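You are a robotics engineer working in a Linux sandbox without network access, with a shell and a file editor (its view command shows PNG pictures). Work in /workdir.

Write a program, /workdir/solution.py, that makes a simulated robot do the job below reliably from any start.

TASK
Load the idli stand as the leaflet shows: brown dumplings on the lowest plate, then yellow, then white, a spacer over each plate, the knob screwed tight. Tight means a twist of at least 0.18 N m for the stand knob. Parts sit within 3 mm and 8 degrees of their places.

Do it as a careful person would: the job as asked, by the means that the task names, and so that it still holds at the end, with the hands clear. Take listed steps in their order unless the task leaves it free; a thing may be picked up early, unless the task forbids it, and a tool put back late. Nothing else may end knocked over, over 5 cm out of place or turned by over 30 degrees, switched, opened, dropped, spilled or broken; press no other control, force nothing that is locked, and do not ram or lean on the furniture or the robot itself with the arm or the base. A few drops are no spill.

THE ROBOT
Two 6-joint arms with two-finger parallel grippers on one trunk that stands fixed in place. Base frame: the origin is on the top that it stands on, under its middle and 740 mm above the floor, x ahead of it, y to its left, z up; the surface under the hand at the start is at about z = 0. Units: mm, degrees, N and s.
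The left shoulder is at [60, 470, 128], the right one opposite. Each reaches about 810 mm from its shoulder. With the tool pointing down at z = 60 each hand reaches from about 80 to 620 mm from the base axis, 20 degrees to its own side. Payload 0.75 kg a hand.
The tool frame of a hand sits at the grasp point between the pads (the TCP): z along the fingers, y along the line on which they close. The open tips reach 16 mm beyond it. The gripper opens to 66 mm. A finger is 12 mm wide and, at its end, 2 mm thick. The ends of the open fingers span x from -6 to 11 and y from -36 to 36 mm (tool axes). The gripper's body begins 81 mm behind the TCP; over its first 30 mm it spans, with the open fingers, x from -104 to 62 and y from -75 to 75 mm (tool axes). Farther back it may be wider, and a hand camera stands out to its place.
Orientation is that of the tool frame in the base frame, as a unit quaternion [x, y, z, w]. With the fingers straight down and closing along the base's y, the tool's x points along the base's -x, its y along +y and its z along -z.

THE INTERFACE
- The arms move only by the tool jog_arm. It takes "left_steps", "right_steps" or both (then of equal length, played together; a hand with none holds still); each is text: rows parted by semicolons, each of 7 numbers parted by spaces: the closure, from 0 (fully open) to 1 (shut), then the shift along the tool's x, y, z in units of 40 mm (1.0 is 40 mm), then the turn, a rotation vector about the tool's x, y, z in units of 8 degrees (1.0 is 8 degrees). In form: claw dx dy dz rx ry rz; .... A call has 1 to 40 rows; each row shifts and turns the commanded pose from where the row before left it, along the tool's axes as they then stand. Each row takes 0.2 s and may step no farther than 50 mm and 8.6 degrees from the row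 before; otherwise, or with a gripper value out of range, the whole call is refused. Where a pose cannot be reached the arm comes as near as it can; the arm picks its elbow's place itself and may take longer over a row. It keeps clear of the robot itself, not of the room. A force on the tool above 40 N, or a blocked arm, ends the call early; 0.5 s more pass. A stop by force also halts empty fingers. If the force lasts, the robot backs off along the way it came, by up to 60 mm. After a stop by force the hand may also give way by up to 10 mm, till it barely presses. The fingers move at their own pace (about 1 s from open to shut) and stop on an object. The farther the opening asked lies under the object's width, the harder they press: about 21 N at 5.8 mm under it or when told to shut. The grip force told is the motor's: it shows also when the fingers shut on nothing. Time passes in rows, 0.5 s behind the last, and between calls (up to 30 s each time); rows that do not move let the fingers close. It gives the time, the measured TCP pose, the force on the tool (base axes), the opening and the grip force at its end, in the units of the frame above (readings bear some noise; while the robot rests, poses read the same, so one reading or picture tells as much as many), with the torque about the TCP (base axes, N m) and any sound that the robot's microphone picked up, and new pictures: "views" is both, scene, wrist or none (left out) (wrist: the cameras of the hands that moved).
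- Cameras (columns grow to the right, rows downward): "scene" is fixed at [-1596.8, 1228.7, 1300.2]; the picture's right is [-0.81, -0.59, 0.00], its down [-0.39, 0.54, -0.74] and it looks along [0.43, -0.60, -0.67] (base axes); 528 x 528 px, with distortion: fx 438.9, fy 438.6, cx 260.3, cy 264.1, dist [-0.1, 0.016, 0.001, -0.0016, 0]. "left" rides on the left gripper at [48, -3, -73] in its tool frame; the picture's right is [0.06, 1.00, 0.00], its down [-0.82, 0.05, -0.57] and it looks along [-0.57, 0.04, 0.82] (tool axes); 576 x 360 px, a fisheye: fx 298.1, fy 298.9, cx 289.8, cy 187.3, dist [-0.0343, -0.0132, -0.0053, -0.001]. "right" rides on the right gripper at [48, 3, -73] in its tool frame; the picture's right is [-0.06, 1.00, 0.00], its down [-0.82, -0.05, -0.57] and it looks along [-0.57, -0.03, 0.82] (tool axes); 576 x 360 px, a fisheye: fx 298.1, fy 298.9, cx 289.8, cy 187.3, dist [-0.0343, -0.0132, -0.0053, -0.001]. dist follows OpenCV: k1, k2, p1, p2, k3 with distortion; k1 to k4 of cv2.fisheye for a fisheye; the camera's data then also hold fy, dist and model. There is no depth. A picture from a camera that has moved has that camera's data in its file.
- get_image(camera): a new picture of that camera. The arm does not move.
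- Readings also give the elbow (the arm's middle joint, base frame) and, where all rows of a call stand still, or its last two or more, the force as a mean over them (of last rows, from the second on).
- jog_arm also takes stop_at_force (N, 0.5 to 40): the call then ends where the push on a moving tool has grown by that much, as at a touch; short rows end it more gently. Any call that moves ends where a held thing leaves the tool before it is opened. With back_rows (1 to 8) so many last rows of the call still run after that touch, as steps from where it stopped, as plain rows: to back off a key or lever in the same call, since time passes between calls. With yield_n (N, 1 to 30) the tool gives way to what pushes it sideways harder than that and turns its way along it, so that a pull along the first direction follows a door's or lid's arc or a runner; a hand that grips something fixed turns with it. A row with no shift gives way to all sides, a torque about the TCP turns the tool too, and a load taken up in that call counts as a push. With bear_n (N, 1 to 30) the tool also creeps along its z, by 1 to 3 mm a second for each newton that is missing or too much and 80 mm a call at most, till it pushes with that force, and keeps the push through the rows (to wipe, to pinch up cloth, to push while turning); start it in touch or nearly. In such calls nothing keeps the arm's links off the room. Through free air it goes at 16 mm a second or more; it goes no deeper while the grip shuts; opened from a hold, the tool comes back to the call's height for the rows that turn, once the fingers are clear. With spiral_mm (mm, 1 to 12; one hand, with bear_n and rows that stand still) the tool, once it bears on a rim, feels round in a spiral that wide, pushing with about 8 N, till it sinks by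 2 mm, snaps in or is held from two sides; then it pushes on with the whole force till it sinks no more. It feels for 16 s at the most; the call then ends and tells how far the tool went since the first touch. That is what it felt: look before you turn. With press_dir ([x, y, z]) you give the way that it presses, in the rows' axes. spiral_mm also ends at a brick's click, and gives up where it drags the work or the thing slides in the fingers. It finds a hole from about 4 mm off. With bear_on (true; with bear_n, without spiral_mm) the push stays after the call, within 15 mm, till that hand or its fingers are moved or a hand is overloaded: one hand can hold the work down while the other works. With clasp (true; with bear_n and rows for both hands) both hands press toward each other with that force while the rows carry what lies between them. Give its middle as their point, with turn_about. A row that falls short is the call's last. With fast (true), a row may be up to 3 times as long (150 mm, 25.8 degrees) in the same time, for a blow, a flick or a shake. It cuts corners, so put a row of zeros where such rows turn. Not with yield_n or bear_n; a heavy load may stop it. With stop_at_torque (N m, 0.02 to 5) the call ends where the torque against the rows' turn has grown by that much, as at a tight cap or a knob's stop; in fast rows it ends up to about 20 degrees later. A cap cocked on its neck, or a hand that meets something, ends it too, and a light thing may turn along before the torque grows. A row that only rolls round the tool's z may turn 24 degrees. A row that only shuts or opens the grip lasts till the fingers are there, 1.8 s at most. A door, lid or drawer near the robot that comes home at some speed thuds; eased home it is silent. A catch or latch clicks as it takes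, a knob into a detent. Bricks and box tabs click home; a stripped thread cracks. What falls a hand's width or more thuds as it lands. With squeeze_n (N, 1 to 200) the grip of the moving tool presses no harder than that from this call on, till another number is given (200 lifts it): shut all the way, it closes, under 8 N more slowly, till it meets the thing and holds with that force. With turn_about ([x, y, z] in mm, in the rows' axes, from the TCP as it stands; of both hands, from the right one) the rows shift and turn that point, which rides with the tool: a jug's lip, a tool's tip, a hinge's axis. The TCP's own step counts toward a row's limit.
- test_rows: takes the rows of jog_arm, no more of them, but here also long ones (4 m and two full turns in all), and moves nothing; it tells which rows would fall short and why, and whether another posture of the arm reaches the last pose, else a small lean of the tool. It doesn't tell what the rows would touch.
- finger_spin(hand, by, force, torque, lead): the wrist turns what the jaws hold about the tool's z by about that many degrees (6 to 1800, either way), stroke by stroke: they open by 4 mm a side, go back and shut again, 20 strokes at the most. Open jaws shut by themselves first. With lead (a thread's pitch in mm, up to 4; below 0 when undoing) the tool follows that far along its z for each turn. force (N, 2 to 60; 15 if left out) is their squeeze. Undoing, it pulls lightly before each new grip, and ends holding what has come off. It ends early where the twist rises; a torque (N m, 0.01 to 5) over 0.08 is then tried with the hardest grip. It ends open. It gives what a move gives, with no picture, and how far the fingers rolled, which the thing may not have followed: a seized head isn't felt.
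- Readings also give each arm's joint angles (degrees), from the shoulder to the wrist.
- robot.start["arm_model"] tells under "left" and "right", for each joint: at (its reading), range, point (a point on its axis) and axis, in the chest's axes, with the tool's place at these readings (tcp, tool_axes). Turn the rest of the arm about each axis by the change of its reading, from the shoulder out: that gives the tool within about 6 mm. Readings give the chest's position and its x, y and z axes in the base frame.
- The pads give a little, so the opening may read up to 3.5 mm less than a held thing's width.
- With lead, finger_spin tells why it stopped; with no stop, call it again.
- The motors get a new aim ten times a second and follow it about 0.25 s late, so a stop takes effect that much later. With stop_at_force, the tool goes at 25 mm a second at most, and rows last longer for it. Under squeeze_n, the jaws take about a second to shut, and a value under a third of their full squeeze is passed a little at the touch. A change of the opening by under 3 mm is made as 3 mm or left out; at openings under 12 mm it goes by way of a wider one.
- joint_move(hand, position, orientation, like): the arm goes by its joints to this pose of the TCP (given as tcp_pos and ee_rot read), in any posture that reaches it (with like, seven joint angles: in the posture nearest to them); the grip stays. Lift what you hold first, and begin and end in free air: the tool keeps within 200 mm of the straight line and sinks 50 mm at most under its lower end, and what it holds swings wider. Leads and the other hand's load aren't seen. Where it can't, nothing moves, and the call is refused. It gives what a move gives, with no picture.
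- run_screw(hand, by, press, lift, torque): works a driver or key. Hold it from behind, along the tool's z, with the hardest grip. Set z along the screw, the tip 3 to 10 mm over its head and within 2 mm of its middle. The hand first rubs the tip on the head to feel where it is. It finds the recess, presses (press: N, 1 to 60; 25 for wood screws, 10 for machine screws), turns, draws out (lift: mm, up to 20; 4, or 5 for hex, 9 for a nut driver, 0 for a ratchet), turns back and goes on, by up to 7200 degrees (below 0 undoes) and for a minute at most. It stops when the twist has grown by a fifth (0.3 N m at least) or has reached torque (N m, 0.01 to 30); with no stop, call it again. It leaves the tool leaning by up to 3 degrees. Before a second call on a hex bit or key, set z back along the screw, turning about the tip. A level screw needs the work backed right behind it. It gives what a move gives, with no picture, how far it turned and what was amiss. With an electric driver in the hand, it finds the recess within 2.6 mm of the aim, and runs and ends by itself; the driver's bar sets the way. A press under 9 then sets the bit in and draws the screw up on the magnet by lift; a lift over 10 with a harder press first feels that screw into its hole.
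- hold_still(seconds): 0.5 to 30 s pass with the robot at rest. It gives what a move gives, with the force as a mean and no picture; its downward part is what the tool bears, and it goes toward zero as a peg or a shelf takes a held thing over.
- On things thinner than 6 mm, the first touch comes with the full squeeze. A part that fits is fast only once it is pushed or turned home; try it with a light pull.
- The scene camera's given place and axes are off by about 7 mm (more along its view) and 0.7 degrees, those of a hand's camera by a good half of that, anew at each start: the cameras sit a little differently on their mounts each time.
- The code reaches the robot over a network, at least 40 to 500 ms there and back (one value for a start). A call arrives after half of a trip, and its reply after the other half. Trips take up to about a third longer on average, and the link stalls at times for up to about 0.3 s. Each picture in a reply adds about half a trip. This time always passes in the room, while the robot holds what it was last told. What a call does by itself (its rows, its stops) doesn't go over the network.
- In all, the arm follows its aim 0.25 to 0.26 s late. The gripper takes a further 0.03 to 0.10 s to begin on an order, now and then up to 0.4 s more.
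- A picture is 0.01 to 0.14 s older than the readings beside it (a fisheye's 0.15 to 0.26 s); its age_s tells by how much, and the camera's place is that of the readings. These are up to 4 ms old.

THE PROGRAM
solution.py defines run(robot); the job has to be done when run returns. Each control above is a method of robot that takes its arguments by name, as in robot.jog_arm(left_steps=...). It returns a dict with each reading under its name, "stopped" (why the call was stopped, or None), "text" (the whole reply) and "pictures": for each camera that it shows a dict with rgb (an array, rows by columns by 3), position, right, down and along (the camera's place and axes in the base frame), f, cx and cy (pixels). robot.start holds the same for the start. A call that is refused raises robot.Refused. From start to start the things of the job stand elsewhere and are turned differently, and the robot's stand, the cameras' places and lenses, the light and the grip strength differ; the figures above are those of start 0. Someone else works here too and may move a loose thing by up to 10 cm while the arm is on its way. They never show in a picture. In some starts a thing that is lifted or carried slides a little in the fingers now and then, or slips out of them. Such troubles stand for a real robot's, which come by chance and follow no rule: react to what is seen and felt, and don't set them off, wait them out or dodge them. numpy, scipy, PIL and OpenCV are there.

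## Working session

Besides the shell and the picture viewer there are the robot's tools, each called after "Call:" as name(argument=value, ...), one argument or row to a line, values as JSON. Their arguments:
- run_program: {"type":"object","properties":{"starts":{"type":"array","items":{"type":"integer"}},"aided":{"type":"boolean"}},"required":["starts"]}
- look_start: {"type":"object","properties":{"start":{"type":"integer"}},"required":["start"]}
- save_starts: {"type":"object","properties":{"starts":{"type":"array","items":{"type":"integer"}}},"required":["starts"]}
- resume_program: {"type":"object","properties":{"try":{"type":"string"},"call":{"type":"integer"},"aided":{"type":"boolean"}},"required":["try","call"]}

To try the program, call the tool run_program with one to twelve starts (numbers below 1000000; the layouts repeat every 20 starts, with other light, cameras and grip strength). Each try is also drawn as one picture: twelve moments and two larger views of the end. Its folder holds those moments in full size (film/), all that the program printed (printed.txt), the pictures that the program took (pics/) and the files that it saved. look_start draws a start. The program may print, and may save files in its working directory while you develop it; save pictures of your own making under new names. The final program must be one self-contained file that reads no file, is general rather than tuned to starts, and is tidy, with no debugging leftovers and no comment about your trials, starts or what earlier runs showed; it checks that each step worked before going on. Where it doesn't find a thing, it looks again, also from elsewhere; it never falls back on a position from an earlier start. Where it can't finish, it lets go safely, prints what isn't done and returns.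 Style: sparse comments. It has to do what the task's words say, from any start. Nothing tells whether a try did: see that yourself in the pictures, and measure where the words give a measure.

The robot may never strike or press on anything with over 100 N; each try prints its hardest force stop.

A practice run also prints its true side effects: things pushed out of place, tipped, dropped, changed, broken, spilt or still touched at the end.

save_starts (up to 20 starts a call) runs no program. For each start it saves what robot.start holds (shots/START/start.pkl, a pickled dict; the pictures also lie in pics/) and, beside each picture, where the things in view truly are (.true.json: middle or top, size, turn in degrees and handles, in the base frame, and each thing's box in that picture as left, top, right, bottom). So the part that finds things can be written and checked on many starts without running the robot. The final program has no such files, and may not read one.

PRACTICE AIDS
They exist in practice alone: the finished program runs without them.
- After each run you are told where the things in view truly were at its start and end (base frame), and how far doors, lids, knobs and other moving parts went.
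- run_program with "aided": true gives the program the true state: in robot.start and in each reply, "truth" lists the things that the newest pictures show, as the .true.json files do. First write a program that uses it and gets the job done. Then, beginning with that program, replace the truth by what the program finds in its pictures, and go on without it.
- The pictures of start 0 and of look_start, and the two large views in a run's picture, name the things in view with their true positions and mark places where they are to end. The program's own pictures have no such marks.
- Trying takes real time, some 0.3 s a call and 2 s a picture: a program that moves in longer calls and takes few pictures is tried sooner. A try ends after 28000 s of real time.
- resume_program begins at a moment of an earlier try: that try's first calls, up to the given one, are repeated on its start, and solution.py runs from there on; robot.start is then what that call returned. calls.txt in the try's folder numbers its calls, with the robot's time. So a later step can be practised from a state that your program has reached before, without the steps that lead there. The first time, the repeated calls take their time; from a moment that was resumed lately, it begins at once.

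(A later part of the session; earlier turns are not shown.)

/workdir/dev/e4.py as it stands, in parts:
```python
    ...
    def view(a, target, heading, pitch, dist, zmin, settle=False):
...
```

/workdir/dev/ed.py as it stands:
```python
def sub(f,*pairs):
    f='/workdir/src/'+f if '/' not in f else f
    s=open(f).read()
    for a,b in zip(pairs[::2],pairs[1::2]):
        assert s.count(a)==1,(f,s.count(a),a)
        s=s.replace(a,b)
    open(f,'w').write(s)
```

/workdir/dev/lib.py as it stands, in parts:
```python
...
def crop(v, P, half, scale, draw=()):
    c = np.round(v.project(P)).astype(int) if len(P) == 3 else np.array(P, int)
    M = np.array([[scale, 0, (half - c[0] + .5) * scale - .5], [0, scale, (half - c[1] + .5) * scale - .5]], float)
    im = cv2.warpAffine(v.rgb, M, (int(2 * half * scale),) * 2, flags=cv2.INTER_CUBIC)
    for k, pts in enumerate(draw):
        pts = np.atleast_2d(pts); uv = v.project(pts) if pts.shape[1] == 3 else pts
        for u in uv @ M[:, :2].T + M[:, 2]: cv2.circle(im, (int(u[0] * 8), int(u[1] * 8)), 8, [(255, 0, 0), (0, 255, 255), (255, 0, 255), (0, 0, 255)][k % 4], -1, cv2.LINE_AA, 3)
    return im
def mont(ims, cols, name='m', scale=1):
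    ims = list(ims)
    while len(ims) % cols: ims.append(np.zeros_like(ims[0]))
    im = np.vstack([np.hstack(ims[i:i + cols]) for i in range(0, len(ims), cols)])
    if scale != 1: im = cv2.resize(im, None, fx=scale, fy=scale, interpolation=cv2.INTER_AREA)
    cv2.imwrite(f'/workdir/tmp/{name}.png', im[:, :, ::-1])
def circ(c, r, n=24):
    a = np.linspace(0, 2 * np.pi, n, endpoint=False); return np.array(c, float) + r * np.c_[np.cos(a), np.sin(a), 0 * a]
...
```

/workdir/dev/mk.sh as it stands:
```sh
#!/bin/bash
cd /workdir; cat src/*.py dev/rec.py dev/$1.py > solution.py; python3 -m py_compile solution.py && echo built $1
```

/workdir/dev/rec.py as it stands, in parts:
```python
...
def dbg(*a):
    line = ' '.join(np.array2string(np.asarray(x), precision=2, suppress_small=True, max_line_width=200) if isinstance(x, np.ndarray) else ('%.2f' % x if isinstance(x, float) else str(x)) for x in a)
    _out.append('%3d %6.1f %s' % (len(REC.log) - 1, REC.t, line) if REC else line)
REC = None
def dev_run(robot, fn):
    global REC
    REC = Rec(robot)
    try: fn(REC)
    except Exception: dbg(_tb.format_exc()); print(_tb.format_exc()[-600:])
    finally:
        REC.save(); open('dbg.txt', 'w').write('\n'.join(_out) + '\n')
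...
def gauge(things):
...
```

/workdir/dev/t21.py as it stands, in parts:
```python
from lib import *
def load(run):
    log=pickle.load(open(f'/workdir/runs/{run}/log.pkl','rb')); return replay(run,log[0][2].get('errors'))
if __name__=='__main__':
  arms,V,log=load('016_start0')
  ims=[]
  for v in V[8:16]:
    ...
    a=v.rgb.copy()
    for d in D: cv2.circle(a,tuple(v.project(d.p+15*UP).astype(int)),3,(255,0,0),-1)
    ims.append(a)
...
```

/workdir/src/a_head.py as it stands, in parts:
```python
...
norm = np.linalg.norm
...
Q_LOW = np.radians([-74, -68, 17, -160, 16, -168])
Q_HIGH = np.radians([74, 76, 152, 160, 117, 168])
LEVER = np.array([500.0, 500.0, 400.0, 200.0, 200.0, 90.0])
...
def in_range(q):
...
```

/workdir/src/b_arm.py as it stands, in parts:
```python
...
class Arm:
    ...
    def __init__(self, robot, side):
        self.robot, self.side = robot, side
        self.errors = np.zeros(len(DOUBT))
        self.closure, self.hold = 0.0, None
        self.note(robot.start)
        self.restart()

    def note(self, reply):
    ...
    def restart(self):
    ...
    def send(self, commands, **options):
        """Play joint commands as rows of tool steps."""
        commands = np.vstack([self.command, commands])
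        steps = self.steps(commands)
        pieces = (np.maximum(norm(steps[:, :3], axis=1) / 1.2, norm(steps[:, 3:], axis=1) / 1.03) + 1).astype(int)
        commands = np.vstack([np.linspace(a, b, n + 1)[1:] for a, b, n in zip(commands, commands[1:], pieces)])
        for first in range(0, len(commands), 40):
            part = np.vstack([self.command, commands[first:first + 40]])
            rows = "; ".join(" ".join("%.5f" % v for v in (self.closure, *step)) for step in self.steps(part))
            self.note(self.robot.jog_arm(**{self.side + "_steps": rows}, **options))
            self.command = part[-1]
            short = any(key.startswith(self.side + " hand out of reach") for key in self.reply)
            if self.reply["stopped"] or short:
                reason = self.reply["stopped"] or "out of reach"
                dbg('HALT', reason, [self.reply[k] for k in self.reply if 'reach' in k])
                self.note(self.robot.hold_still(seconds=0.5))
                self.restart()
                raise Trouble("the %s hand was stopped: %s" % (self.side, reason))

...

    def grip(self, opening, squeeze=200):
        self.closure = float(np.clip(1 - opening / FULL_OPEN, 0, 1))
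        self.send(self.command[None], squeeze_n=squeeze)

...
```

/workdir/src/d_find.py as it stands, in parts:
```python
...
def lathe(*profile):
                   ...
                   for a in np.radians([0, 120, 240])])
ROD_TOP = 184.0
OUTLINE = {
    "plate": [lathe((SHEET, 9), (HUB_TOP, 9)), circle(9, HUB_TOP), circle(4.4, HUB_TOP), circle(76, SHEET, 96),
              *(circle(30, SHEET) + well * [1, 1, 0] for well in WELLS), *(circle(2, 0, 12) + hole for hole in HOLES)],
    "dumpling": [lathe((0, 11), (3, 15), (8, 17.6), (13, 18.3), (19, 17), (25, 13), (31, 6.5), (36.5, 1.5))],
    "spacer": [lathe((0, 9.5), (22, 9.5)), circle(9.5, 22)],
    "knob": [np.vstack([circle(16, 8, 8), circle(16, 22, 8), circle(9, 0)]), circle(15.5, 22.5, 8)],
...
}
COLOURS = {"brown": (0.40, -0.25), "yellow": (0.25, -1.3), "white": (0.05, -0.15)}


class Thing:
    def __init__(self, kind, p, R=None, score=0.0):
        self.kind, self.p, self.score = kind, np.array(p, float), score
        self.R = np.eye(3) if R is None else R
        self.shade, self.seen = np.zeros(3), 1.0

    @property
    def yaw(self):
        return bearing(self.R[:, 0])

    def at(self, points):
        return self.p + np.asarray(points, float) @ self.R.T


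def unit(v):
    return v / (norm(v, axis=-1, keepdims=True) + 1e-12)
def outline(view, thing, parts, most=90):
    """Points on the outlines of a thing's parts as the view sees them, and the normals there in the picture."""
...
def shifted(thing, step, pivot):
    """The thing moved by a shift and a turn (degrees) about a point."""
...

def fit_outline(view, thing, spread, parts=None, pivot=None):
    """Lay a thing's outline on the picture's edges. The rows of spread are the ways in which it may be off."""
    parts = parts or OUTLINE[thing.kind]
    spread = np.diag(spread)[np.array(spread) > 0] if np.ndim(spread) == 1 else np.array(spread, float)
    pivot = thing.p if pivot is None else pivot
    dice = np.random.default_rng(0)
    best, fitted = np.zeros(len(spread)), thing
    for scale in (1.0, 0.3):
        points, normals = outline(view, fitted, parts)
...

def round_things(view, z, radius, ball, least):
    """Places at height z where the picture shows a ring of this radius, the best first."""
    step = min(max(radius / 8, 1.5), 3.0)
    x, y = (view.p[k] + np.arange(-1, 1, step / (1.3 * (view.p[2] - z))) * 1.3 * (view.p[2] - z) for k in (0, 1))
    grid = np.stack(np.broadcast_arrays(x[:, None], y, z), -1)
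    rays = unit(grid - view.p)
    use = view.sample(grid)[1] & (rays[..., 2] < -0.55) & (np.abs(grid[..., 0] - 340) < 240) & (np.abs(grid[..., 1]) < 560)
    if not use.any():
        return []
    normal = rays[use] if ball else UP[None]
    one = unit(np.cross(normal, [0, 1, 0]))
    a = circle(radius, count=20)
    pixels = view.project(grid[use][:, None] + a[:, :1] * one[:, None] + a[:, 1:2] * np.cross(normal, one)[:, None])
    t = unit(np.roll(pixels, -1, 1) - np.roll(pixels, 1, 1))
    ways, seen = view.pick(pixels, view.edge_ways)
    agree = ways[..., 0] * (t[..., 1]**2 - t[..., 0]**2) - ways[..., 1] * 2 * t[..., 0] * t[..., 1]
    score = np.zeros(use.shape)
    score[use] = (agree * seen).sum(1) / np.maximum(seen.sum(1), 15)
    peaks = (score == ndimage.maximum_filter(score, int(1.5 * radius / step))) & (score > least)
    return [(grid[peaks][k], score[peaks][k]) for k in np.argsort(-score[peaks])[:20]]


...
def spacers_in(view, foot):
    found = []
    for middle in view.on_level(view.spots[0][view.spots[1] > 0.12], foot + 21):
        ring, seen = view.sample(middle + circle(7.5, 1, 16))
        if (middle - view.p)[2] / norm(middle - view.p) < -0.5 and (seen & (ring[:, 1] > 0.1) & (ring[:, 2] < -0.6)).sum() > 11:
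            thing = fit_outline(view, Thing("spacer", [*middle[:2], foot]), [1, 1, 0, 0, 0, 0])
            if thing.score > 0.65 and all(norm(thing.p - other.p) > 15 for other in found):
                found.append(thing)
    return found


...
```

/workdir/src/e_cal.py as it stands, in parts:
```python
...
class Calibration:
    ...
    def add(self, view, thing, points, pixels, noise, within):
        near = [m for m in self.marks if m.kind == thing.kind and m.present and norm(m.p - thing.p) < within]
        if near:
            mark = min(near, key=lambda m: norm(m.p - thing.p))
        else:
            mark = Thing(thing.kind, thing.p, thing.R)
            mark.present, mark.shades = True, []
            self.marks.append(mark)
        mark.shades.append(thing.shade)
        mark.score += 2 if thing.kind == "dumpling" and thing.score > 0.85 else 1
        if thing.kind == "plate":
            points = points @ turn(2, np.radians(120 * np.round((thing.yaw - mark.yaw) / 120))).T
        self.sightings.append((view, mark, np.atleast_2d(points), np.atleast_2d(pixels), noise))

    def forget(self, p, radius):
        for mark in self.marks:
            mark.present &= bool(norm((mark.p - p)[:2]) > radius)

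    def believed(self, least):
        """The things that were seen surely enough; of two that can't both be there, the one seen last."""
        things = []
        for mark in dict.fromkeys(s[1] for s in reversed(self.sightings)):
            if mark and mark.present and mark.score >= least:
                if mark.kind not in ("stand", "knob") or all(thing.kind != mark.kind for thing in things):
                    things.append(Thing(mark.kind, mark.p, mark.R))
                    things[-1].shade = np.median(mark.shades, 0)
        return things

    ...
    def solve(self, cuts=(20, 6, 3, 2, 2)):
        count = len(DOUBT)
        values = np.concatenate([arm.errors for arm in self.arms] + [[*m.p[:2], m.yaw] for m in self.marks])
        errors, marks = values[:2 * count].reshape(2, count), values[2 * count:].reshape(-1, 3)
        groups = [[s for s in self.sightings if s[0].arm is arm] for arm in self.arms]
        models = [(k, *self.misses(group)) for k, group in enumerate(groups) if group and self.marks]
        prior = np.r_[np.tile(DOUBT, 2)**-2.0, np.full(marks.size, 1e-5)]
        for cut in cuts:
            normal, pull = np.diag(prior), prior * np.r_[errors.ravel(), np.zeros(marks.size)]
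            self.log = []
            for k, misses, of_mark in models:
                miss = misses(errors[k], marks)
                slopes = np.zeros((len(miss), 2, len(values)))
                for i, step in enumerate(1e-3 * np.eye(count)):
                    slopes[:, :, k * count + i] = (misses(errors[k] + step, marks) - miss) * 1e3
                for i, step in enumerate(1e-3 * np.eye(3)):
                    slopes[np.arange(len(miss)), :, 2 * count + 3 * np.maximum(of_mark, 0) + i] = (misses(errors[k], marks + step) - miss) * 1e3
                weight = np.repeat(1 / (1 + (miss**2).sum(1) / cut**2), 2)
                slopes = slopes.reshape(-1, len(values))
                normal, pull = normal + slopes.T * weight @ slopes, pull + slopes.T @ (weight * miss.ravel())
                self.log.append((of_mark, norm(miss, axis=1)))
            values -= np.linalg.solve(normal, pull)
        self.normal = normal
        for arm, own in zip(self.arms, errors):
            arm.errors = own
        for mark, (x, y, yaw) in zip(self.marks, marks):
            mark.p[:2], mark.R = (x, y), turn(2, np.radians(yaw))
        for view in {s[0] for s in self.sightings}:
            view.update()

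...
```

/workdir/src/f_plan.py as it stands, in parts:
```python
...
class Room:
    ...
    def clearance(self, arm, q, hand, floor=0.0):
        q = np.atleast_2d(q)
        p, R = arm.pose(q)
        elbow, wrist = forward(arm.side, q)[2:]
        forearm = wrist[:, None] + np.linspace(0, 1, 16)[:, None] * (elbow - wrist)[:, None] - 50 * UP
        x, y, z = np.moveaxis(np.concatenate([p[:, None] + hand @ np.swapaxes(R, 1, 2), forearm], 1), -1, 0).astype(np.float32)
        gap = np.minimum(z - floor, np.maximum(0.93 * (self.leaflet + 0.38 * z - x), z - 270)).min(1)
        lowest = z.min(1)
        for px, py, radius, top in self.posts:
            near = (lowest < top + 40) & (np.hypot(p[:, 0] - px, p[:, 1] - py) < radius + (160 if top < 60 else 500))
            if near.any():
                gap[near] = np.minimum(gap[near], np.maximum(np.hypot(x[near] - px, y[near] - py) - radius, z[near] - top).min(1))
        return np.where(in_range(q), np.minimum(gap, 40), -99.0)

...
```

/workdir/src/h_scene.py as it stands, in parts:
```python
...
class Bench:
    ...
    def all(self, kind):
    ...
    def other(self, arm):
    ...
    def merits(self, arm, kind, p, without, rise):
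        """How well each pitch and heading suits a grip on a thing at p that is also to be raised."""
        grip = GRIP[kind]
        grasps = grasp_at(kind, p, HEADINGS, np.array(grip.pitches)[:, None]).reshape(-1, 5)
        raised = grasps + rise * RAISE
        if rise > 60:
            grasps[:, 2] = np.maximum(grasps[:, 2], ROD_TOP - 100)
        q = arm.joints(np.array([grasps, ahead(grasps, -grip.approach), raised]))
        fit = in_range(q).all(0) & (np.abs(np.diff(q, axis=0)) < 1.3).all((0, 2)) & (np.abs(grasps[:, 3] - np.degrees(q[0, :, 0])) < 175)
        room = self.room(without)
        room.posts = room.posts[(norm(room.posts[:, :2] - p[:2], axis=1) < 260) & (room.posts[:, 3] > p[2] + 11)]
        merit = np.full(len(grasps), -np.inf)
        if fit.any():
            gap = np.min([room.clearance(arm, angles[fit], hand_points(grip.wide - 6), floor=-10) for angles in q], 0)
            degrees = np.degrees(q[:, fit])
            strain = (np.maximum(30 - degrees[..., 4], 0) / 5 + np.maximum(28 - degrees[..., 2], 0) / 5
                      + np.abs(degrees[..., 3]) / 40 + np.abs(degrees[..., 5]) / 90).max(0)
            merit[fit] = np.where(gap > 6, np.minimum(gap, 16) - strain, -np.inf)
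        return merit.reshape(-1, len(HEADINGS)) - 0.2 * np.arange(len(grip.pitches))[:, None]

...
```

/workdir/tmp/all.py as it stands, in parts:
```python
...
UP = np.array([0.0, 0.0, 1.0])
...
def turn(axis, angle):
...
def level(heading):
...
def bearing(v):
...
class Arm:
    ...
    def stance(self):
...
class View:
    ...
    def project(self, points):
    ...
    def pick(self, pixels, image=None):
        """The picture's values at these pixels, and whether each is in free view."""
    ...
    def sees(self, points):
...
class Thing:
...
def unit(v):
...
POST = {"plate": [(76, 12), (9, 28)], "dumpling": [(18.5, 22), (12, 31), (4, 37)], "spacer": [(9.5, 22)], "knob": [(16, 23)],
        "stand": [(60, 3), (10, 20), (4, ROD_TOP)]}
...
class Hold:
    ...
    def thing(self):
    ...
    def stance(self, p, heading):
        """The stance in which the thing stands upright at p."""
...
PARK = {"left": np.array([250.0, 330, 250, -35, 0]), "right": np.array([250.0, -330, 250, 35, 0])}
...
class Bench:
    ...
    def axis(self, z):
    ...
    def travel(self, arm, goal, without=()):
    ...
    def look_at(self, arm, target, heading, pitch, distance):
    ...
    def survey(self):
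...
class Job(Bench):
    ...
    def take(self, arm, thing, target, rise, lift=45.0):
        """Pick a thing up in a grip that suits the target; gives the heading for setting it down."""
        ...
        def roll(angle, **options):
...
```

View /workdir/tmp/m.png

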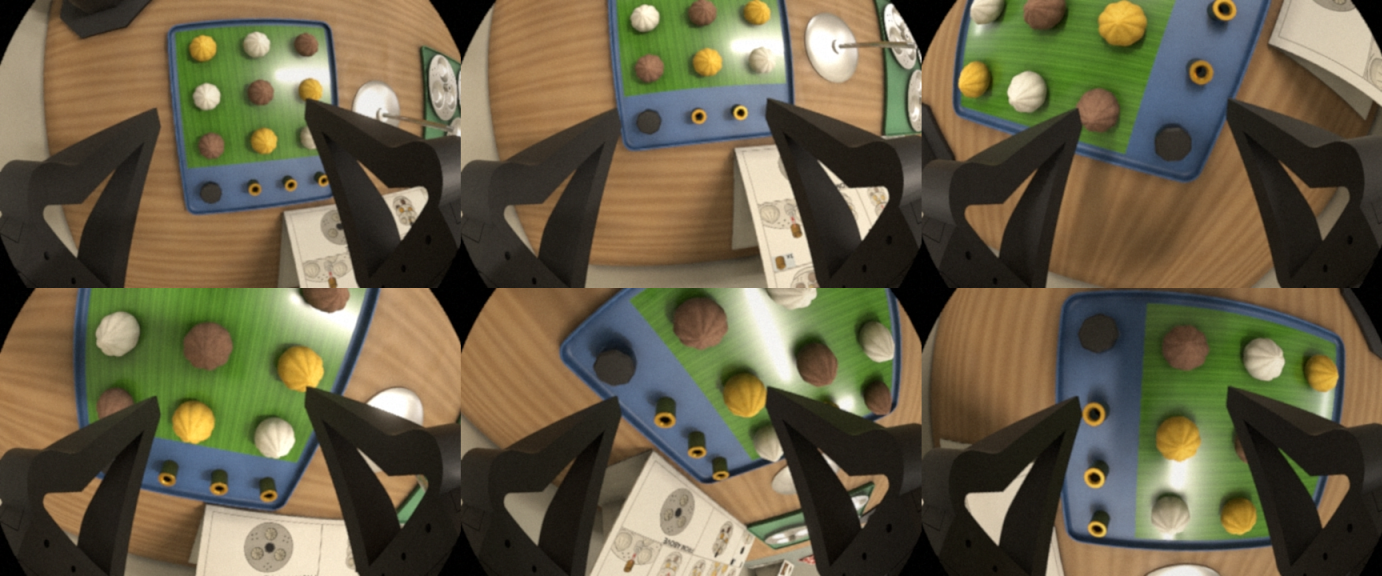

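```bash
cd /workdir/dev; cat > e_.py <<'E'
from ed import sub
sub('a_head.py','Q_HIGH = np.radians([74, 76, 152, 160, 117, 168])','Q_HIGH = np.radians([74, 76, 146, 160, 117, 168])')
sub('b_arm.py',
'''        self.closure, self.hold = 0.0, None
''','''        self.closure, self.hold, self.barred = 0.0, None, []
''',
'''                self.note(self.robot.hold_still(seconds=0.5))
                self.restart()
''','''                if short:
                    self.barred.append(self.q)
                self.note(self.robot.hold_still(seconds=0.5))
                self.restart()
''',
'''    def grip(self, opening, squeeze=200):''','''    def roll(self, angle):
        """Turn the wrist alone; gives the twist about the vertical that it then feels."""
        step = np.radians([0, 0, 0, 0, 0, angle])
        self.goal = self.goal + step
        self.send((self.command + step)[None])
        return self.reply[self.side + "_moment"][2]

    def grip(self, opening, squeeze=200):''')
sub('d_find.py',
'''(seen & (ring[:, 1] > 0.1) & (ring[:, 2] < -0.6)).sum() > 11:''','''(seen & (ring[:, 1] > 0.02) & (ring[:, 2] < -0.4)).sum() > 11:''',
'''            if thing.score > 0.65 and all(norm(thing.p - other.p) > 15 for other in found):''','''            if thing.score > 0.7 and all(norm(thing.p - other.p) > 15 for other in found):''',
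'''COLOURS = {"brown": (0.40, -0.25), "yellow": (0.25, -1.3), "white": (0.05, -0.15)}
''','')
sub('e_cal.py','''    def forget(self, p, radius):
        for mark in self.marks:
            mark.present &= bool(norm((mark.p - p)[:2]) > radius)

''','', ' and m.present','', 'mark.present, mark.shades = True, []','mark.shades = []', ' and mark.present','',
'            self.log = []\n','', '                self.log.append((of_mark, norm(miss, axis=1)))\n','', '        self.normal = normal\n','')
sub('f_plan.py','''        return np.where(in_range(q), np.minimum(gap, 40), -99.0)''','''        for barred in arm.barred:
            gap = np.minimum(gap, np.degrees(np.abs(q - barred)[:, :5].max(1)))
        return np.where(in_range(q), np.minimum(gap, 40), -99.0)''')
sub('h_scene.py','''np.maximum(28 - degrees[..., 2], 0) / 5
''','''np.maximum(np.abs(degrees[..., 2] - 82) - 54, 0) / 5
''')
E
python3 e_.py; python3 - <<'E'
import sys; sys.path.insert(0,'/workdir/dev')
from t21 import *
import json
print(json.load(open(glob.glob('/workdir/shots/0/pics/*right*.true.json')[0])))
E
```

```text
{'time_s': 0.0, 'things': [{'name': 'idli stand', 'centre': [298.0, -39.0, 92.0], 'size': [120.0, 120.0, 184.0], 'yaw': -98.0, 'tilt': 0, 'foot_top_z': [0.0, 184.0], 'box': [427, -26, 580, 108]}, {'name': 'idli plate', 'centre': [249.0, 163.0, 18.0], 'size': [152.0, 150.0, 28.0], 'yaw': -90.0, 'tilt': 0, 'foot_top_z': [4.0, 32.0], 'box': [507, -36, 590, 94]}, {'name': 'brass spacer', 'centre': [417.0, -178.0, 15.0], 'size': [19.0, 19.0, 22.0], 'yaw': -89.0, 'tilt': 0, 'foot_top_z': [4.0, 26.0], 'box': [377, 97, 396, 117]}, {'name': 'brown dumpling', 'centre': [210.0, -198.0, 23.0], 'size': [37.0, 37.0, 37.0], 'yaw': -89.0, 'tilt': 0, 'foot_top_z': [4.0, 41.0], 'box': [352, -69, 393, -36]}, {'name':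 'brown dumpling', 'centre': [280.0, -272.0, 23.0], 'size': [37.0, 37.0, 37.0], 'yaw': -89.0, 'tilt': 0, 'foot_top_z': [4.0, 41.0], 'box': [293, -17, 328, 13]}, {'name': 'brown dumpling', 'centre': [350.0, -346.0, 23.0], 'size': [37.0, 37.0, 37.0], 'yaw': -89.0, 'tilt': 0, 'foot_top_z': [4.0, 41.0], 'box': [232, 42, 266, 74]}, {'name': 'idli plate', 'centre': [249.0, 327.0, 18.0], 'size': [152.0, 150.0, 28.0], 'yaw': -90.0, 'tilt': 0, 'foot_top_z': [4.0, 32.0]}, {'name': 'brass spacer', 'centre': [418.0, -233.0, 15.0], 'size': [19.0, 19.0, 22.0], 'yaw': -89.0, 'tilt': 0, 'foot_top_z': [4.0, 26.0], 'box': [336, 96, 353, 117]}, {'name': 'yellow dumpling', 'centre': [279.0, -197.0, 23.0], 'size': [37.0, 37.0, 37.0], 'yaw': -89.0, 'tilt': 0, 'foot_top_z': [4.0, 41.0], 'box': [356, -18, 395, 16]}, {'name': 'yellow dumpling', 'centre': [349.0, -271.0, 23.0], 'size': [37.0, 37.0, 37.0], 'yaw': -89.0, 'tilt': 0, 'foot_top_z': [4.0, 41.0], 'box': [297, 38, 330, 70]}, {'name': 'yellow dumpling', 'centre': [212.0, -348.0, 23.0], 'size': [37.0, 37.0, 37.0], 'yaw': -89.0, 'tilt': 0, 'foot_top_z': [4.0, 41.0], 'box': [219, -64, 257, -32]}, {'name': 'idli plate', 'centre': [391.0, 245.0, 18.0], 'size': [152.0, 150.0, 28.0], 'yaw': -90.0, 'tilt': 0, 'foot_top_z': [4.0, 32.0], 'box': [543, 58, 600, 159]}, {'name': 'brass spacer', 'centre': [418.0, -288.0, 15.0], 'size': [19.0, 19.0, 22.0], 'yaw': -89.0, 'tilt': 0, 'foot_top_z': [4.0, 26.0], 'box': [294, 98, 309, 118]}, {'name': 'white dumpling', 'centre': [348.0, -196.0, 23.0], 'size': [37.0, 37.0, 37.0], 'yaw': -89.0, 'tilt': 0, 'foot_top_z': [4.0, 41.0], 'box': [359, 37, 393, 71]}, {'name': 'white dumpling', 'centre': [211.0, -273.0, 23.0], 'size': [37.0, 37.0, 37.0], 'yaw': -89.0, 'tilt': 0, 'foot_top_z': [4.0, 41.0], 'box': [289, -69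, 324, -40]}, {'name': 'white dumpling', 'centre': [281.0, -347.0, 23.0], 'size': [37.0, 37.0, 37.0], 'yaw': -89.0, 'tilt': 0, 'foot_top_z': [4.0, 41.0], 'box': [226, -12, 262, 19]}]}
```

```bash
cd /workdir/dev; cat > x5.py <<'E'
def _go(r):
    job = Job(r); job.survey(); gauge(job.loose)
    REC.log[0][2]['errors'] = {'left': job.left.errors, 'right': job.right.errors}
    dice = np.random.default_rng(int(abs(job.loose[0].p[0]) * 100))
    def drop(arm, thing, at, z):
        try:
            heading = job.take(arm, thing, Thing(thing.kind, job.axis(120) + (41 * level(-90) if thing.kind == 'dumpling' else 0)), 35)
            way = unit((job.axis(0) - [*at, 0]))
            job.travel(arm, arm.hold.stance(np.r_[at, z] - 50 * way, heading))
            step = arm.read_R.T @ way * 22 / 40
            rows = "; ".join("%.3f %.4f %.4f %.4f 0 0 0" % (c, *(step * k)) for c, k in ((1, .5), (1, 1), (.3, 1), (.3, .7), (.3, 0), (.3, 0)))
            arm.note(r.jog_arm(**{arm.side + '_steps': rows})); arm.closure = .3; arm.hold = None; arm.note(r.hold_still(seconds=1.5)); arm.restart()
            dbg('dropped', thing.kind, at, z)
            job.loose.append(Thing('ghost', [*at, 10]))
        except Trouble as e:
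            dbg('trouble', e); arm.grip(60); arm.hold = None; arm.restart()
    POST['ghost'] = [(35, 35)]
    R = job.right; s = job.axis(0)
    D = sorted(job.all('dumpling'), key=lambda t: -t.p[1]); S = sorted(job.all('spacer'), key=lambda t: -t.p[1])
    edge = D[0].p[1]
    drop(R, D[0], (190, edge + 95), 170)
    drop(R, D[1], (390, edge + 90), 110)
    drop(R, D[2], (290, edge + 30), 130)
    drop(R, D[3], (220, edge - 10), 70)
    drop(R, D[4], (350, edge - 20), 150)
    drop(R, S[0], (280, edge - 65), 170)
    drop(R, S[1], (150, edge + 20), 110)
    drop(R, S[2], (415, edge - 40), 70)
    drop(R, job.all('knob')[0], (360, edge - 80), 170)
    drop(R, D[8], (260, edge - 140), 100)
    for x, y, h, d in ((290, edge - 80, 40, 300), (290, edge + 50, 55, 300), (220, edge + 30, 90, 200), (380, edge + 30, 20, 200), (300, edge - 60, -20, 200), (350, edge - 60, 80, 200), (220, edge - 40, 10, 200), (380, edge + 60, 70, 200), (240, edge + 60, 30, 200)):
        try: job.look_at(R, (x, y, 10), h, -5, d)
        except Trouble: pass
    job.travel(R, PARK['right'])
    P = sorted(job.all('plate'), key=lambda t: t.p[1]); L = job.left
    drop(L, P[0], P[0].p[:2] + [10, -50], 190)
    drop(L, P[2], P[2].p[:2] + [40, -70], 120)
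    for x, y, h, d in ((290, 200, -50, 300), (290, 300, -30, 300), (260, 130, -90, 200), (300, 270, -10, 200)):
        try: job.look_at(L, (x, y, 10), h, -5, d)
        except Trouble: pass
def run(robot): dev_run(robot, _go)
E
./mk.sh x5
```

```text
built x5
```

Call:
run_program(
  starts=[10,11,12],
  aided=true,
)

```text
start 10: the program ran to its end; ended at 340 s after 249 calls; force stops 0; side effects: none; picture: runs/024_start10/film.png
truly, at the start (base frame, mm): idli stand middle [327.0, 39.0, 92.0], turned -85.0 degrees; idli plate middle [249.0, 213.0, 18.0], turned -90.0 degrees; brass spacer middle [424.0, -169.0, 15.0], turned -91.0 degrees; brown dumpling middle [217.0, -182.0, 23.0], turned -91.0 degrees; brown dumpling middle [285.0, -258.0, 23.0], turned -91.0 degrees; brown dumpling middle [352.0, -334.0, 23.0], turned -91.0 degrees; idli plate middle [249.0, 377.0, 18.0], turned -90.0 degrees; brass spacer middle [423.0, -224.0, 15.0], turned -91.0 degrees; yellow dumpling middle [286.0, -183.0, 23.0], turned -91.0 degrees; yellow dumpling middle [354.0, -259.0, 23.0], turned -91.0 degrees; yellow dumpling middle [214.0, -332.0, 23.0], turned -91.0 degrees; idli plate middle [391.0, 295.0, 18.0], turned -90.0 degrees; brass spacer middle [422.0, -279.0, 15.0], turned -91.0 degrees; white dumpling middle [355.0, -184.0, 23.0], turned -91.0 degrees; white dumpling middle [216.0, -257.0, 23.0], turned -91.0 degrees; white dumpling middle [283.0, -333.0, 23.0], turned -91.0 degrees
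truly, at the end (base frame, mm): idli stand middle [327.0, 39.0, 92.0], turned -85.0 degrees; idli plate middle [249.0, 180.0, 22.0], turned 30.0 degrees; brass spacer middle [292.0, -287.0, 13.0], turned -126.0 degrees; brown dumpling middle [217.0, -181.0, 23.0], turned -85.0 degrees; brown dumpling middle [316.0, -191.0, 18.0], turned 137.0 degrees; brown dumpling middle [252.0, -346.0, 23.0], turned -59.0 degrees; idli plate middle [276.0, 331.0, 22.0], turned 29.0 degrees; brass spacer middle [416.0, -245.0, 13.0], turned -16.0 degrees; yellow dumpling middle [404.0, -113.0, 19.0], turned -80.0 degrees; yellow dumpling middle [354.0, -260.0, 23.0], turned -91.0 degrees; yellow dumpling middle [214.0, -332.0, 23.0], turned -91.0 degrees; idli plate middle [391.0, 295.0, 18.0], turned -90.0 degrees; brass spacer middle [437.0, -253.0, 13.0], turned -105.0 degrees; white dumpling middle [284.0, -183.0, 23.0], turned -63.0 degrees; white dumpling middle [247.0, -250.0, 18.0], turned -151.0 degrees; white dumpling middle [285.0, -332.0, 23.0], turned -90.0 degrees

start 11: the program ran to its end; ended at 360 s after 244 calls; force stops 0; side effects: none; picture: runs/024_start11/film.png
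truly, at the start (base frame, mm): idli stand middle [306.0, 42.0, 92.0], turned -90.0 degrees; idli plate middle [249.0, 210.0, 18.0], turned -89.0 degrees; brass spacer middle [425.0, -133.0, 15.0], turned -90.0 degrees; brown dumpling middle [218.0, -150.0, 23.0], turned -90.0 degrees; brown dumpling middle [287.0, -225.0, 23.0], turned -90.0 degrees; brown dumpling middle [356.0, -300.0, 23.0], turned -90.0 degrees; idli plate middle [247.0, 374.0, 18.0], turned -89.0 degrees; brass spacer middle [425.0, -188.0, 15.0], turned -90.0 degrees; yellow dumpling middle [287.0, -150.0, 23.0], turned -90.0 degrees; yellow dumpling middle [356.0, -225.0, 23.0], turned -90.0 degrees; yellow dumpling middle [218.0, -300.0, 23.0], turned -90.0 degrees; idli plate middle [390.0, 294.0, 18.0], turned -89.0 degrees; brass spacer middle [425.0, -243.0, 15.0], turned -90.0 degrees; white dumpling middle [356.0, -150.0, 23.0], turned -90.0 degrees; white dumpling middle [218.0, -225.0, 23.0], turned -90.0 degrees; white dumpling middle [287.0, -300.0, 23.0], turned -90.0 degrees
truly, at the end (base frame, mm): idli stand middle [306.0, 42.0, 92.0], turned -90.0 degrees; idli plate middle [255.0, 174.0, 22.0], turned 30.0 degrees; brass spacer middle [254.0, -227.0, 13.0], turned -123.0 degrees; brown dumpling middle [289.0, -142.0, 23.0], turned -94.0 degrees; brown dumpling middle [357.0, -194.0, 23.0], turned -13.0 degrees; brown dumpling middle [356.0, -300.0, 23.0], turned -90.0 degrees; idli plate middle [277.0, 334.0, 23.0], turned 30.0 degrees; brass spacer middle [424.0, -188.0, 15.0], turned -83.0 degrees; yellow dumpling middle [404.0, -41.0, 14.0], turned 82.0 degrees; yellow dumpling middle [211.0, -185.0, 23.0], turned -73.0 degrees; yellow dumpling middle [256.0,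 -318.0, 23.0], turned -79.0 degrees; idli plate middle [390.0, 294.0, 18.0], turned -89.0 degrees; brass spacer middle [423.0, -207.0, 15.0], turned -91.0 degrees; white dumpling middle [355.0, -150.0, 23.0], turned -91.0 degrees; white dumpling middle [218.0, -225.0, 23.0], turned -90.0 degrees; white dumpling middle [288.0, -299.0, 23.0], turned -91.0 degrees

start 12: the program ran to its end; ended at 431 s after 264 calls; force stops 0; side effects: none; picture: runs/024_start12/film.png
truly, at the start (base frame, mm): idli stand middle [363.0, -41.0, 92.0], turned -97.0 degrees; idli plate middle [303.0, 177.0, 18.0], turned -90.0 degrees; brass spacer middle [475.0, -183.0, 15.0], turned -90.0 degrees; brown dumpling middle [268.0, -200.0, 23.0], turned -90.0 degrees; brown dumpling middle [337.0, -275.0, 23.0], turned -90.0 degrees; brown dumpling middle [406.0, -350.0, 23.0], turned -90.0 degrees; idli plate middle [302.0, 341.0, 18.0], turned -90.0 degrees; brass spacer middle [475.0, -238.0, 15.0], turned -90.0 degrees; yellow dumpling middle [337.0, -200.0, 23.0], turned -90.0 degrees; yellow dumpling middle [406.0, -275.0, 23.0], turned -90.0 degrees; yellow dumpling middle [268.0, -350.0, 23.0], turned -90.0 degrees; idli plate middle [445.0, 259.0, 18.0], turned -90.0 degrees; brass spacer middle [475.0, -293.0, 15.0], turned -90.0 degrees; white dumpling middle [406.0, -200.0, 23.0], turned -90.0 degrees; white dumpling middle [268.0, -275.0, 23.0], turned -90.0 degrees; white dumpling middle [337.0, -350.0, 23.0], turned -90.0 degrees
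truly, at the end (base frame, mm): idli stand middle [363.0, -41.0, 92.0], turned -97.0 degrees; idli plate middle [304.0, 145.0, 22.0], turned 30.0 degrees; brass spacer middle [285.0, -315.0, 13.0], turned 88.0 degrees; brown dumpling middle [284.0, -187.0, 23.0], turned -70.0 degrees; brown dumpling middle [348.0, -239.0, 23.0], turned -77.0 degrees; brown dumpling middle [406.0, -350.0, 23.0], turned -90.0 degrees; idli plate middle [327.0, 295.0, 21.0], turned 26.0 degrees; brass spacer middle [473.0, -238.0, 15.0], turned -82.0 degrees; yellow dumpling middle [384.0, -121.0, 20.0], turned -108.0 degrees; yellow dumpling middle [198.0, -235.0, 19.0], turned -50.0 degrees; yellow dumpling middle [250.0, -359.0, 23.0], turned -55.0 degrees; idli plate middle [445.0, 259.0, 18.0], turned -90.0 degrees; brass spacer middle [441.0, -260.0, 13.0], turned -88.0 degrees; white dumpling middle [406.0, -199.0, 23.0], turned -96.0 degrees; white dumpling middle [268.0, -274.0, 23.0], turned -91.0 degrees; white dumpling middle [337.0, -350.0, 23.0], turned -90.0 degrees
```

```bash
cd /workdir/dev; for s in 10 11 12; do grep -e trouble -e survey -e HALT ../runs/024_start$s/dbg.txt | cut -c1-170; done; python3 - <<'E'
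from t21 import *
ims=[]
for s in (10,11,12):
    arms,V,log=load('024_start%d'%s)
    R=[v for v in V if v.arm.side=='right'][-9:]; L=[v for v in V if v.arm.side=='left'][-4:]
    T={}
    for v in R+L:
        for t in v.truth: T[(t['name'],tuple(t['centre']))]=t
    print(s,[(t['name'][:6],[int(c) for c in t['centre']],t['tilt'],int(t['yaw'])) for t in T.values() if t['tilt']>1 or 'knob' in t['name']])
    ims+=[R[0].rgb,R[1].rgb,L[0].rgb]
mont(ims,3,'m',0.85)
E
```

```text
 51   69.6 survey {'stand': 0, 'plate': 3, 'spacer': 3, 'knob': 1, 'dumpling': 9} matched 16
 61   85.2 trouble no free way for the right hand
146  198.3 trouble no free way for the right hand
162  219.0 trouble the right hand has no good grip on the knob
 52   76.4 survey {'stand': 0, 'plate': 3, 'spacer': 3, 'knob': 1, 'dumpling': 9} matched 16
 62   92.8 trouble no free way for the right hand
144  212.5 trouble no free way for the right hand
160  234.6 trouble the right hand has no good grip on the knob
 51   84.1 survey {'stand': 0, 'plate': 3, 'spacer': 3, 'knob': 1, 'dumpling': 9} matched 16
 63  105.1 trouble no free way for the right hand
149  240.7 trouble no free way for the right hand
10 [('brass ', [292, -287, 13], 90, -126), ('brown ', [316, -191, 18], 128, 137), ('brass ', [416, -245, 13], 90, -16), ('brass ', [437, -253, 13], 90, -105), ('white ', [247, -250, 18], 128, -151), ('stand ', [421, -344, 16], 0, -91), ('idli p', [249, 180, 22], 6, 30), ('idli p', [276, 331, 22], 6, 29)]
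11 [('brass ', [254, -227, 13], 90, -123), ('yellow', [404, -41, 14], 128, 82), ('stand ', [425, -308, 16], 0, -90), ('idli p', [255, 174, 22], 7, 30), ('idli p', [277, 334, 23], 8, 30)]
12 [('brass ', [285, -315, 13], 90, 88), ('yellow', [384, -121, 20], 53, -108), ('brass ', [441, -260, 13], 90, -88), ('stand ', [334, -292, 19], 90, -125), ('idli p', [304, 145, 22], 6, 30), ('idli p', [327, 295, 21], 4, 26)]
```

View /workdir/tmp/m.png

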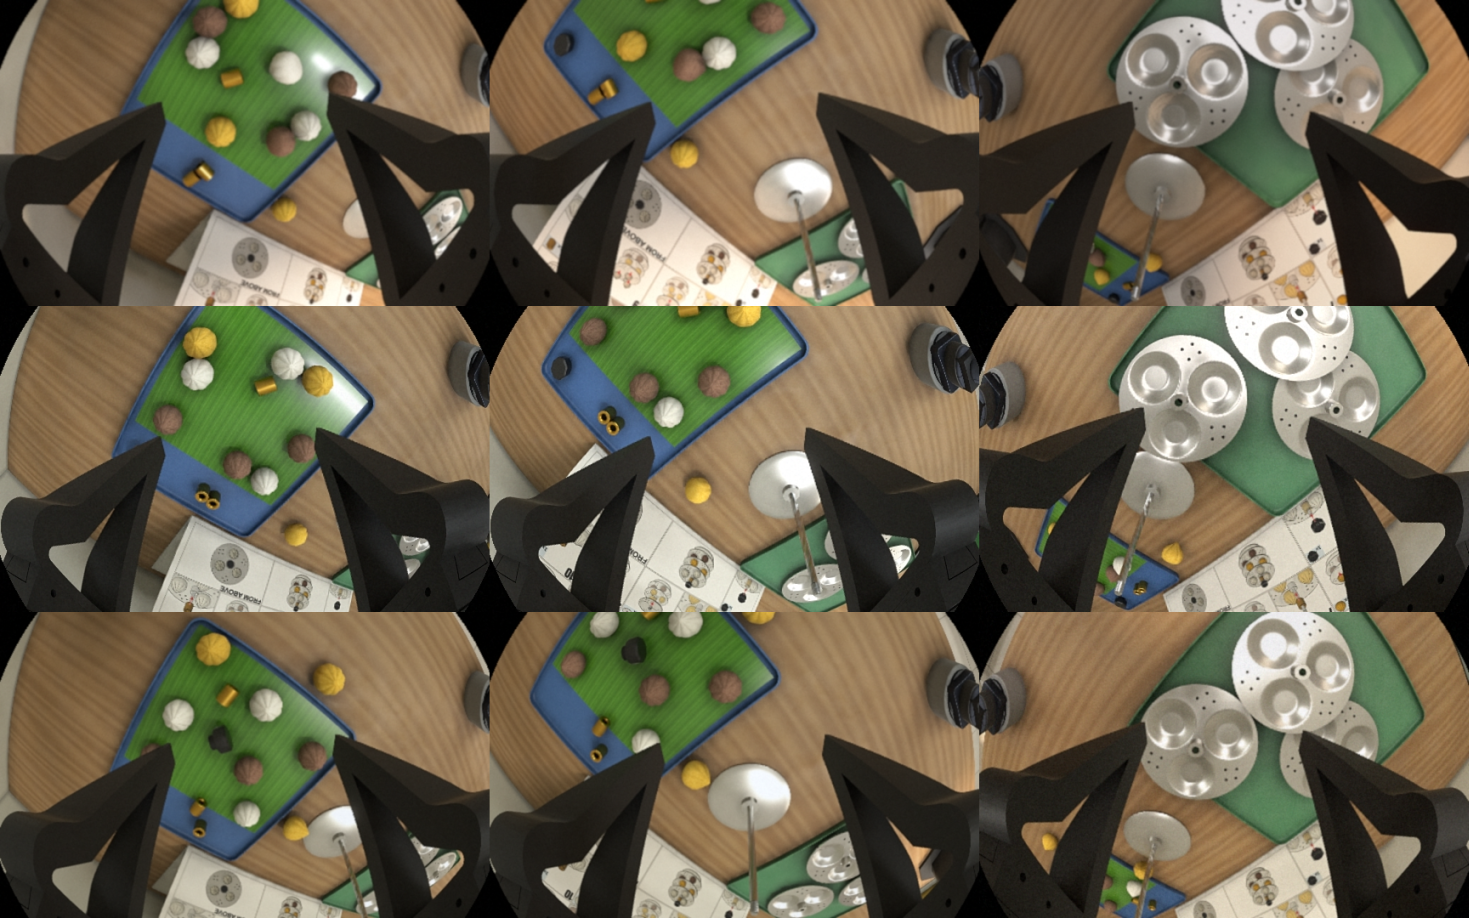

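```bash
cd /workdir/dev
cat > e_.py <<'E'
from ed import sub
s=open('/workdir/src/d_find.py').read()
a=s.index('def fit_outline('); b=s.index('def round_things(')
s=s[:a]+'''def edge_strips(view, thing, parts, spread, pivot, scale):
    """For points on a thing's outline: how far each way of being off moves them, and the edge strength across them."""
    points, normals = outline(view, thing, parts)
    pixels = view.project(points)
    slopes = np.stack([((view.project(points + 0.01 * (s[:3] + np.cross(np.radians(s[3:]), points - pivot))) - pixels)
                        * normals).sum(1) * 100 for s in spread])
    reach = int(np.clip(2.5 * scale * norm(slopes, axis=0).max() + 3, 4, REACH))
    tensor, seen = view.pick(pixels[:, None] + normals[:, None] * np.arange(-reach, reach + 0.1, 0.5)[:, None], view.fine_edges)
    seen |= thing.kind == "finger"
    across = tensor[..., 0] * (normals[:, :1]**2 - normals[:, 1:]**2) + tensor[..., 1] * 2 * normals[:, :1] * normals[:, 1:]
    strength = np.sqrt(np.maximum(across, 0)) * seen
    strength /= ndimage.maximum_filter1d(strength, 13, axis=1) * 0.8 + 0.03
    return slopes.T, *(np.pad(a, ((0, 0), (2 * (REACH - reach),) * 2), "edge") for a in (np.where(seen, strength, 0.3), seen))


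def fit_outline(views, thing, spread, parts=None, pivot=None):
    """Lay a thing's outline on the edges in one view or several. The rows of spread are the ways in which it may be off."""
    parts = parts or OUTLINE[thing.kind]
    spread = np.diag(spread)[np.array(spread) > 0] if np.ndim(spread) == 1 else np.array(spread, float)
    pivot = thing.p if pivot is None else pivot
    dice = np.random.default_rng(0)
    best, fitted = np.zeros(len(spread)), thing
    for scale in (1.0, 0.3):
        strips = [edge_strips(view, fitted, parts, spread, pivot, scale) for view in np.atleast_1d(views)]
        slopes, strength, seen = (np.vstack(a) for a in zip(*strips))
        rows = np.arange(len(slopes))
        start, cloud = best.copy(), best + dice.normal(size=(1500, len(spread))) * scale
        for _ in range(6):
            at = np.clip(((cloud - start) @ slopes.T + REACH) * 2, 0, 4 * REACH - 0.001)
            low = at.astype(int)
            values = strength[rows, low] * (low + 1 - at) + strength[rows, low + 1] * (at - low)
            order = np.argsort(0.004 * (cloud**2).sum(1) - values.mean(1))[:25]
            best, elite = cloud[order[0]], cloud[order]
            cloud = np.vstack([best, best + dice.normal(size=(300, 25)) @ (elite - best) / 6])
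        fitted = shifted(thing, best @ spread, pivot)
    visible = seen[rows, low[order[0]]]
    fitted.seen = visible.mean()
    fitted.score = values[order[0]][visible].mean() if visible.sum() > 5 else 0.0
    return fitted


'''+s[b:]
open('/workdir/src/d_find.py','w').write(s)
sub('d_find.py','''ROD_TOP = 184.0
''','''ROD_TOP = 184.0
REACH = 40
MIDDLE = {"plate": 23.0, "dumpling": 14.0, "spacer": 11.0, "knob": 15.0, "stand": 0.0}
''','''    def at(self, points):''','''    @property
    def tilt(self):
        return np.degrees(np.arccos(np.clip(self.R[2, 2], -1, 1)))

    @property
    def middle(self):
        return self.at(MIDDLE[self.kind] * UP)

    def at(self, points):''')
E
python3 e_.py; cat > t27.py <<'E'
from t21 import *
import time
def posed(kind,middle,tilt,lean):
    R=turn(2,np.radians(lean))@turn(1,np.radians(tilt)); return Thing(kind,middle-MIDDLE[kind]*R[:,2],R)
REST={'dumpling':[(0,0)]+[(128,a) for a in range(0,360,30)]+[(55,a) for a in range(0,360,45)],
 'spacer':[(0,0)]+[(90,a) for a in range(0,180,20)],'knob':[(0,0),(0,22),(180,0),(180,22)]+[(90,a) for a in range(0,360,30)]}
def pleats(view,thing):
    if not hasattr(view,'lines'):
        L=view.image[...,0]; L=cv2.GaussianBlur(L,(0,0),1.1)
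        xx,yy,xy=(cv2.Sobel(L,-1,i,j)/4 for i,j in ((2,0),(0,2),(1,1)))
        T=cv2.GaussianBlur(cv2.merge([(xx-yy)*(xx+yy),2*xy*(xx+yy),xx*xx+yy*yy+2*xy*xy]),(0,0),1.5)
        view.lines=T[...,:2]/(T[...,2:]+0.004**2)
    prof=[(6,17),(10,18.2),(14,18.3),(18,17.3),(22,15.3),(26,12),(30,7.6),(33,4.6)]
    P=thing.at(lathe(*prof)); a,b=P[:-48],P[48:]
    n=unit(a-thing.middle); face=(n*unit(view.p-a)).sum(1)
    t=unit(view.project(b)-view.project(a)); ways,seen=view.pick(view.project(a),view.lines)
    agree=ways[:,0]*(t[:,1]**2-t[:,0]**2)-ways[:,1]*2*t[:,0]*t[:,1]
    w=seen*np.maximum(face-0.45,0)*np.repeat([r for z,r in prof[:-1]],48)
    return (agree*w).sum()/300
if __name__=='__main__':
  ims=[]
  for s in (10,11,12):
    arms,V,log=load('024_start%d'%s)
    R=[v for v in V if v.arm.side=='right'][-9:]
    T={}
    for v in R:
        for t in v.truth: T[(t['name'],tuple(t['centre']))]=t
    for t in T.values():
        kind=next((k for k in ('knob','spacer','dumpling') if k in t['name']),None)
        if not kind or (t['tilt']<2 and np.random.rand()<0.5): continue
        c=np.array(t['centre'],float)
        vs=sorted([v for v in R if v.sees(circ(c,22)).all()],key=lambda v:norm(v.p-c))[:3]
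        if len(vs)<2: continue
        t0=time.time()
        mid=fit_outline(vs,posed(kind,c-[0,0,4*(t['tilt']<10)],0,0),[3,3,3,0,0,0],[lathe(*[(MIDDLE[kind]+r*np.sin(a),r*np.cos(a)) for r in [{'dumpling':18,'spacer':12,'knob':15}[kind]] for a in np.linspace(-1.5,1.5,13)])]).middle
        F=[fit_outline(vs,posed(kind,mid,*r),[1.5,1.5,1.5,7,7,7],pivot=mid) for r in REST[kind]]
        best=max(F,key=lambda f:f.score); extra=''
        if kind=='dumpling':
            H=[posed(kind,mid,tl,a) for tl in range(0,181,15) for a in np.arange(0,360,15/max(np.sin(np.radians(tl)),0.04))]
            S=np.array([sum(pleats(v,h) for v in vs)/len(vs) for h in H]); h=H[S.argmax()]
            extra='pleats %d %d %.2f upright %.2f'%(h.tilt,bearing(h.R[:,2]),S.max(),S[0])
        print(s,t['name'][:6],t['tilt'],int(t['yaw']),len(vs),'fit %d %d %.2f up %.2f'%(best.tilt,bearing(best.R[:,2]),best.score,F[0].score),best.middle.round(),extra,'%.1fs'%(time.time()-t0))
        if t['tilt']>2: ims.append(crop(vs[0],mid,40,3,[outline(vs[0],best,OUTLINE[kind],40)[0]]))
  mont(ims,5)
E
python3 t27.py
```

```text
10 brass  90 -126 2 fit 96 142 0.94 up 0.72 [ 291. -287.   13.]  0.2s
10 brown  128 137 3 fit 124 114 0.89 up 0.84 [ 316. -194.   21.] pleats 90 14 0.17 upright -0.04 0.7s
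10 brass  90 -16 3 fit 86 79 0.88 up 0.60 [ 415. -244.   13.]  0.2s
10 yellow 0 -91 3 fit 5 -166 0.91 up 0.91 [ 352. -259.   19.] pleats 0 0 0.31 upright 0.31 0.8s
10 brass  90 -105 3 fit 10 174 0.79 up 0.79 [ 441. -254.    7.]  0.2s
10 white  0 -63 3 fit 135 28 0.89 up 0.89 [ 283. -182.   18.] pleats 59 34 0.61 upright 0.51 0.8s
10 white  128 -151 3 fit 128 -30 0.86 up 0.82 [ 243. -247.   21.] pleats 135 -20 0.15 upright 0.03 0.8s
10 stand  0 -91 3 fit 6 126 0.89 up 0.89 [ 421. -344.   17.]  0.5s
11 brass  90 -123 3 fit 94 148 0.91 up 0.67 [ 255. -230.   14.]  0.3s
11 brown  0 -13 3 fit 2 166 0.99 up 0.99 [ 356. -196.   18.] pleats 135 -147 0.33 upright 0.30 0.6s
11 yellow 128 82 3 fit 127 113 0.86 up 0.82 [404. -47.  17.] pleats 75 15 0.18 upright -0.06 0.6s
11 white  0 -91 3 fit 142 25 0.96 up 0.95 [ 355. -152.   17.] pleats 0 0 0.55 upright 0.55 0.6s
11 white  0 -90 3 fit 3 -65 0.94 up 0.94 [ 218. -228.   19.] pleats 0 0 0.48 upright 0.48 0.6s
11 white  0 -91 2 fit 2 -14 1.02 up 1.02 [ 288. -302.   19.] pleats 135 169 0.53 upright 0.38 0.4s
11 stand  0 -90 3 fit 5 135 0.93 up 0.93 [ 426. -310.   18.]  0.4s
12 brass  90 88 2 fit 95 174 0.86 up 0.68 [ 286. -313.   13.]  0.2s
12 brown  0 -70 3 fit 2 -107 0.99 up 0.99 [ 283. -186.   19.] pleats 59 34 0.51 upright 0.38 0.7s
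12 brown  0 -90 3 fit 2 -51 1.01 up 1.01 [ 407. -346.   19.] pleats 45 -41 0.34 upright 0.16 0.5s
12 yellow 53 -108 3 fit 54 132 0.87 up 0.75 [ 385. -121.   19.] pleats 75 108 0.34 upright -0.22 0.6s
12 yellow 0 -50 3 fit 2 -168 0.88 up 0.88 [ 199. -234.   15.] pleats 0 0 0.41 upright 0.41 0.6s
12 brass  90 -88 3 fit 15 145 0.88 up 0.88 [ 442. -257.   12.]  0.2s
12 white  0 -91 3 fit 0 -168 0.94 up 0.94 [ 269. -272.   19.] pleats 0 0 0.47 upright 0.47 0.6s
12 stand  90 -125 3 fit 92 147 0.82 up 0.69 [ 331. -287.   20.]  0.5s
```

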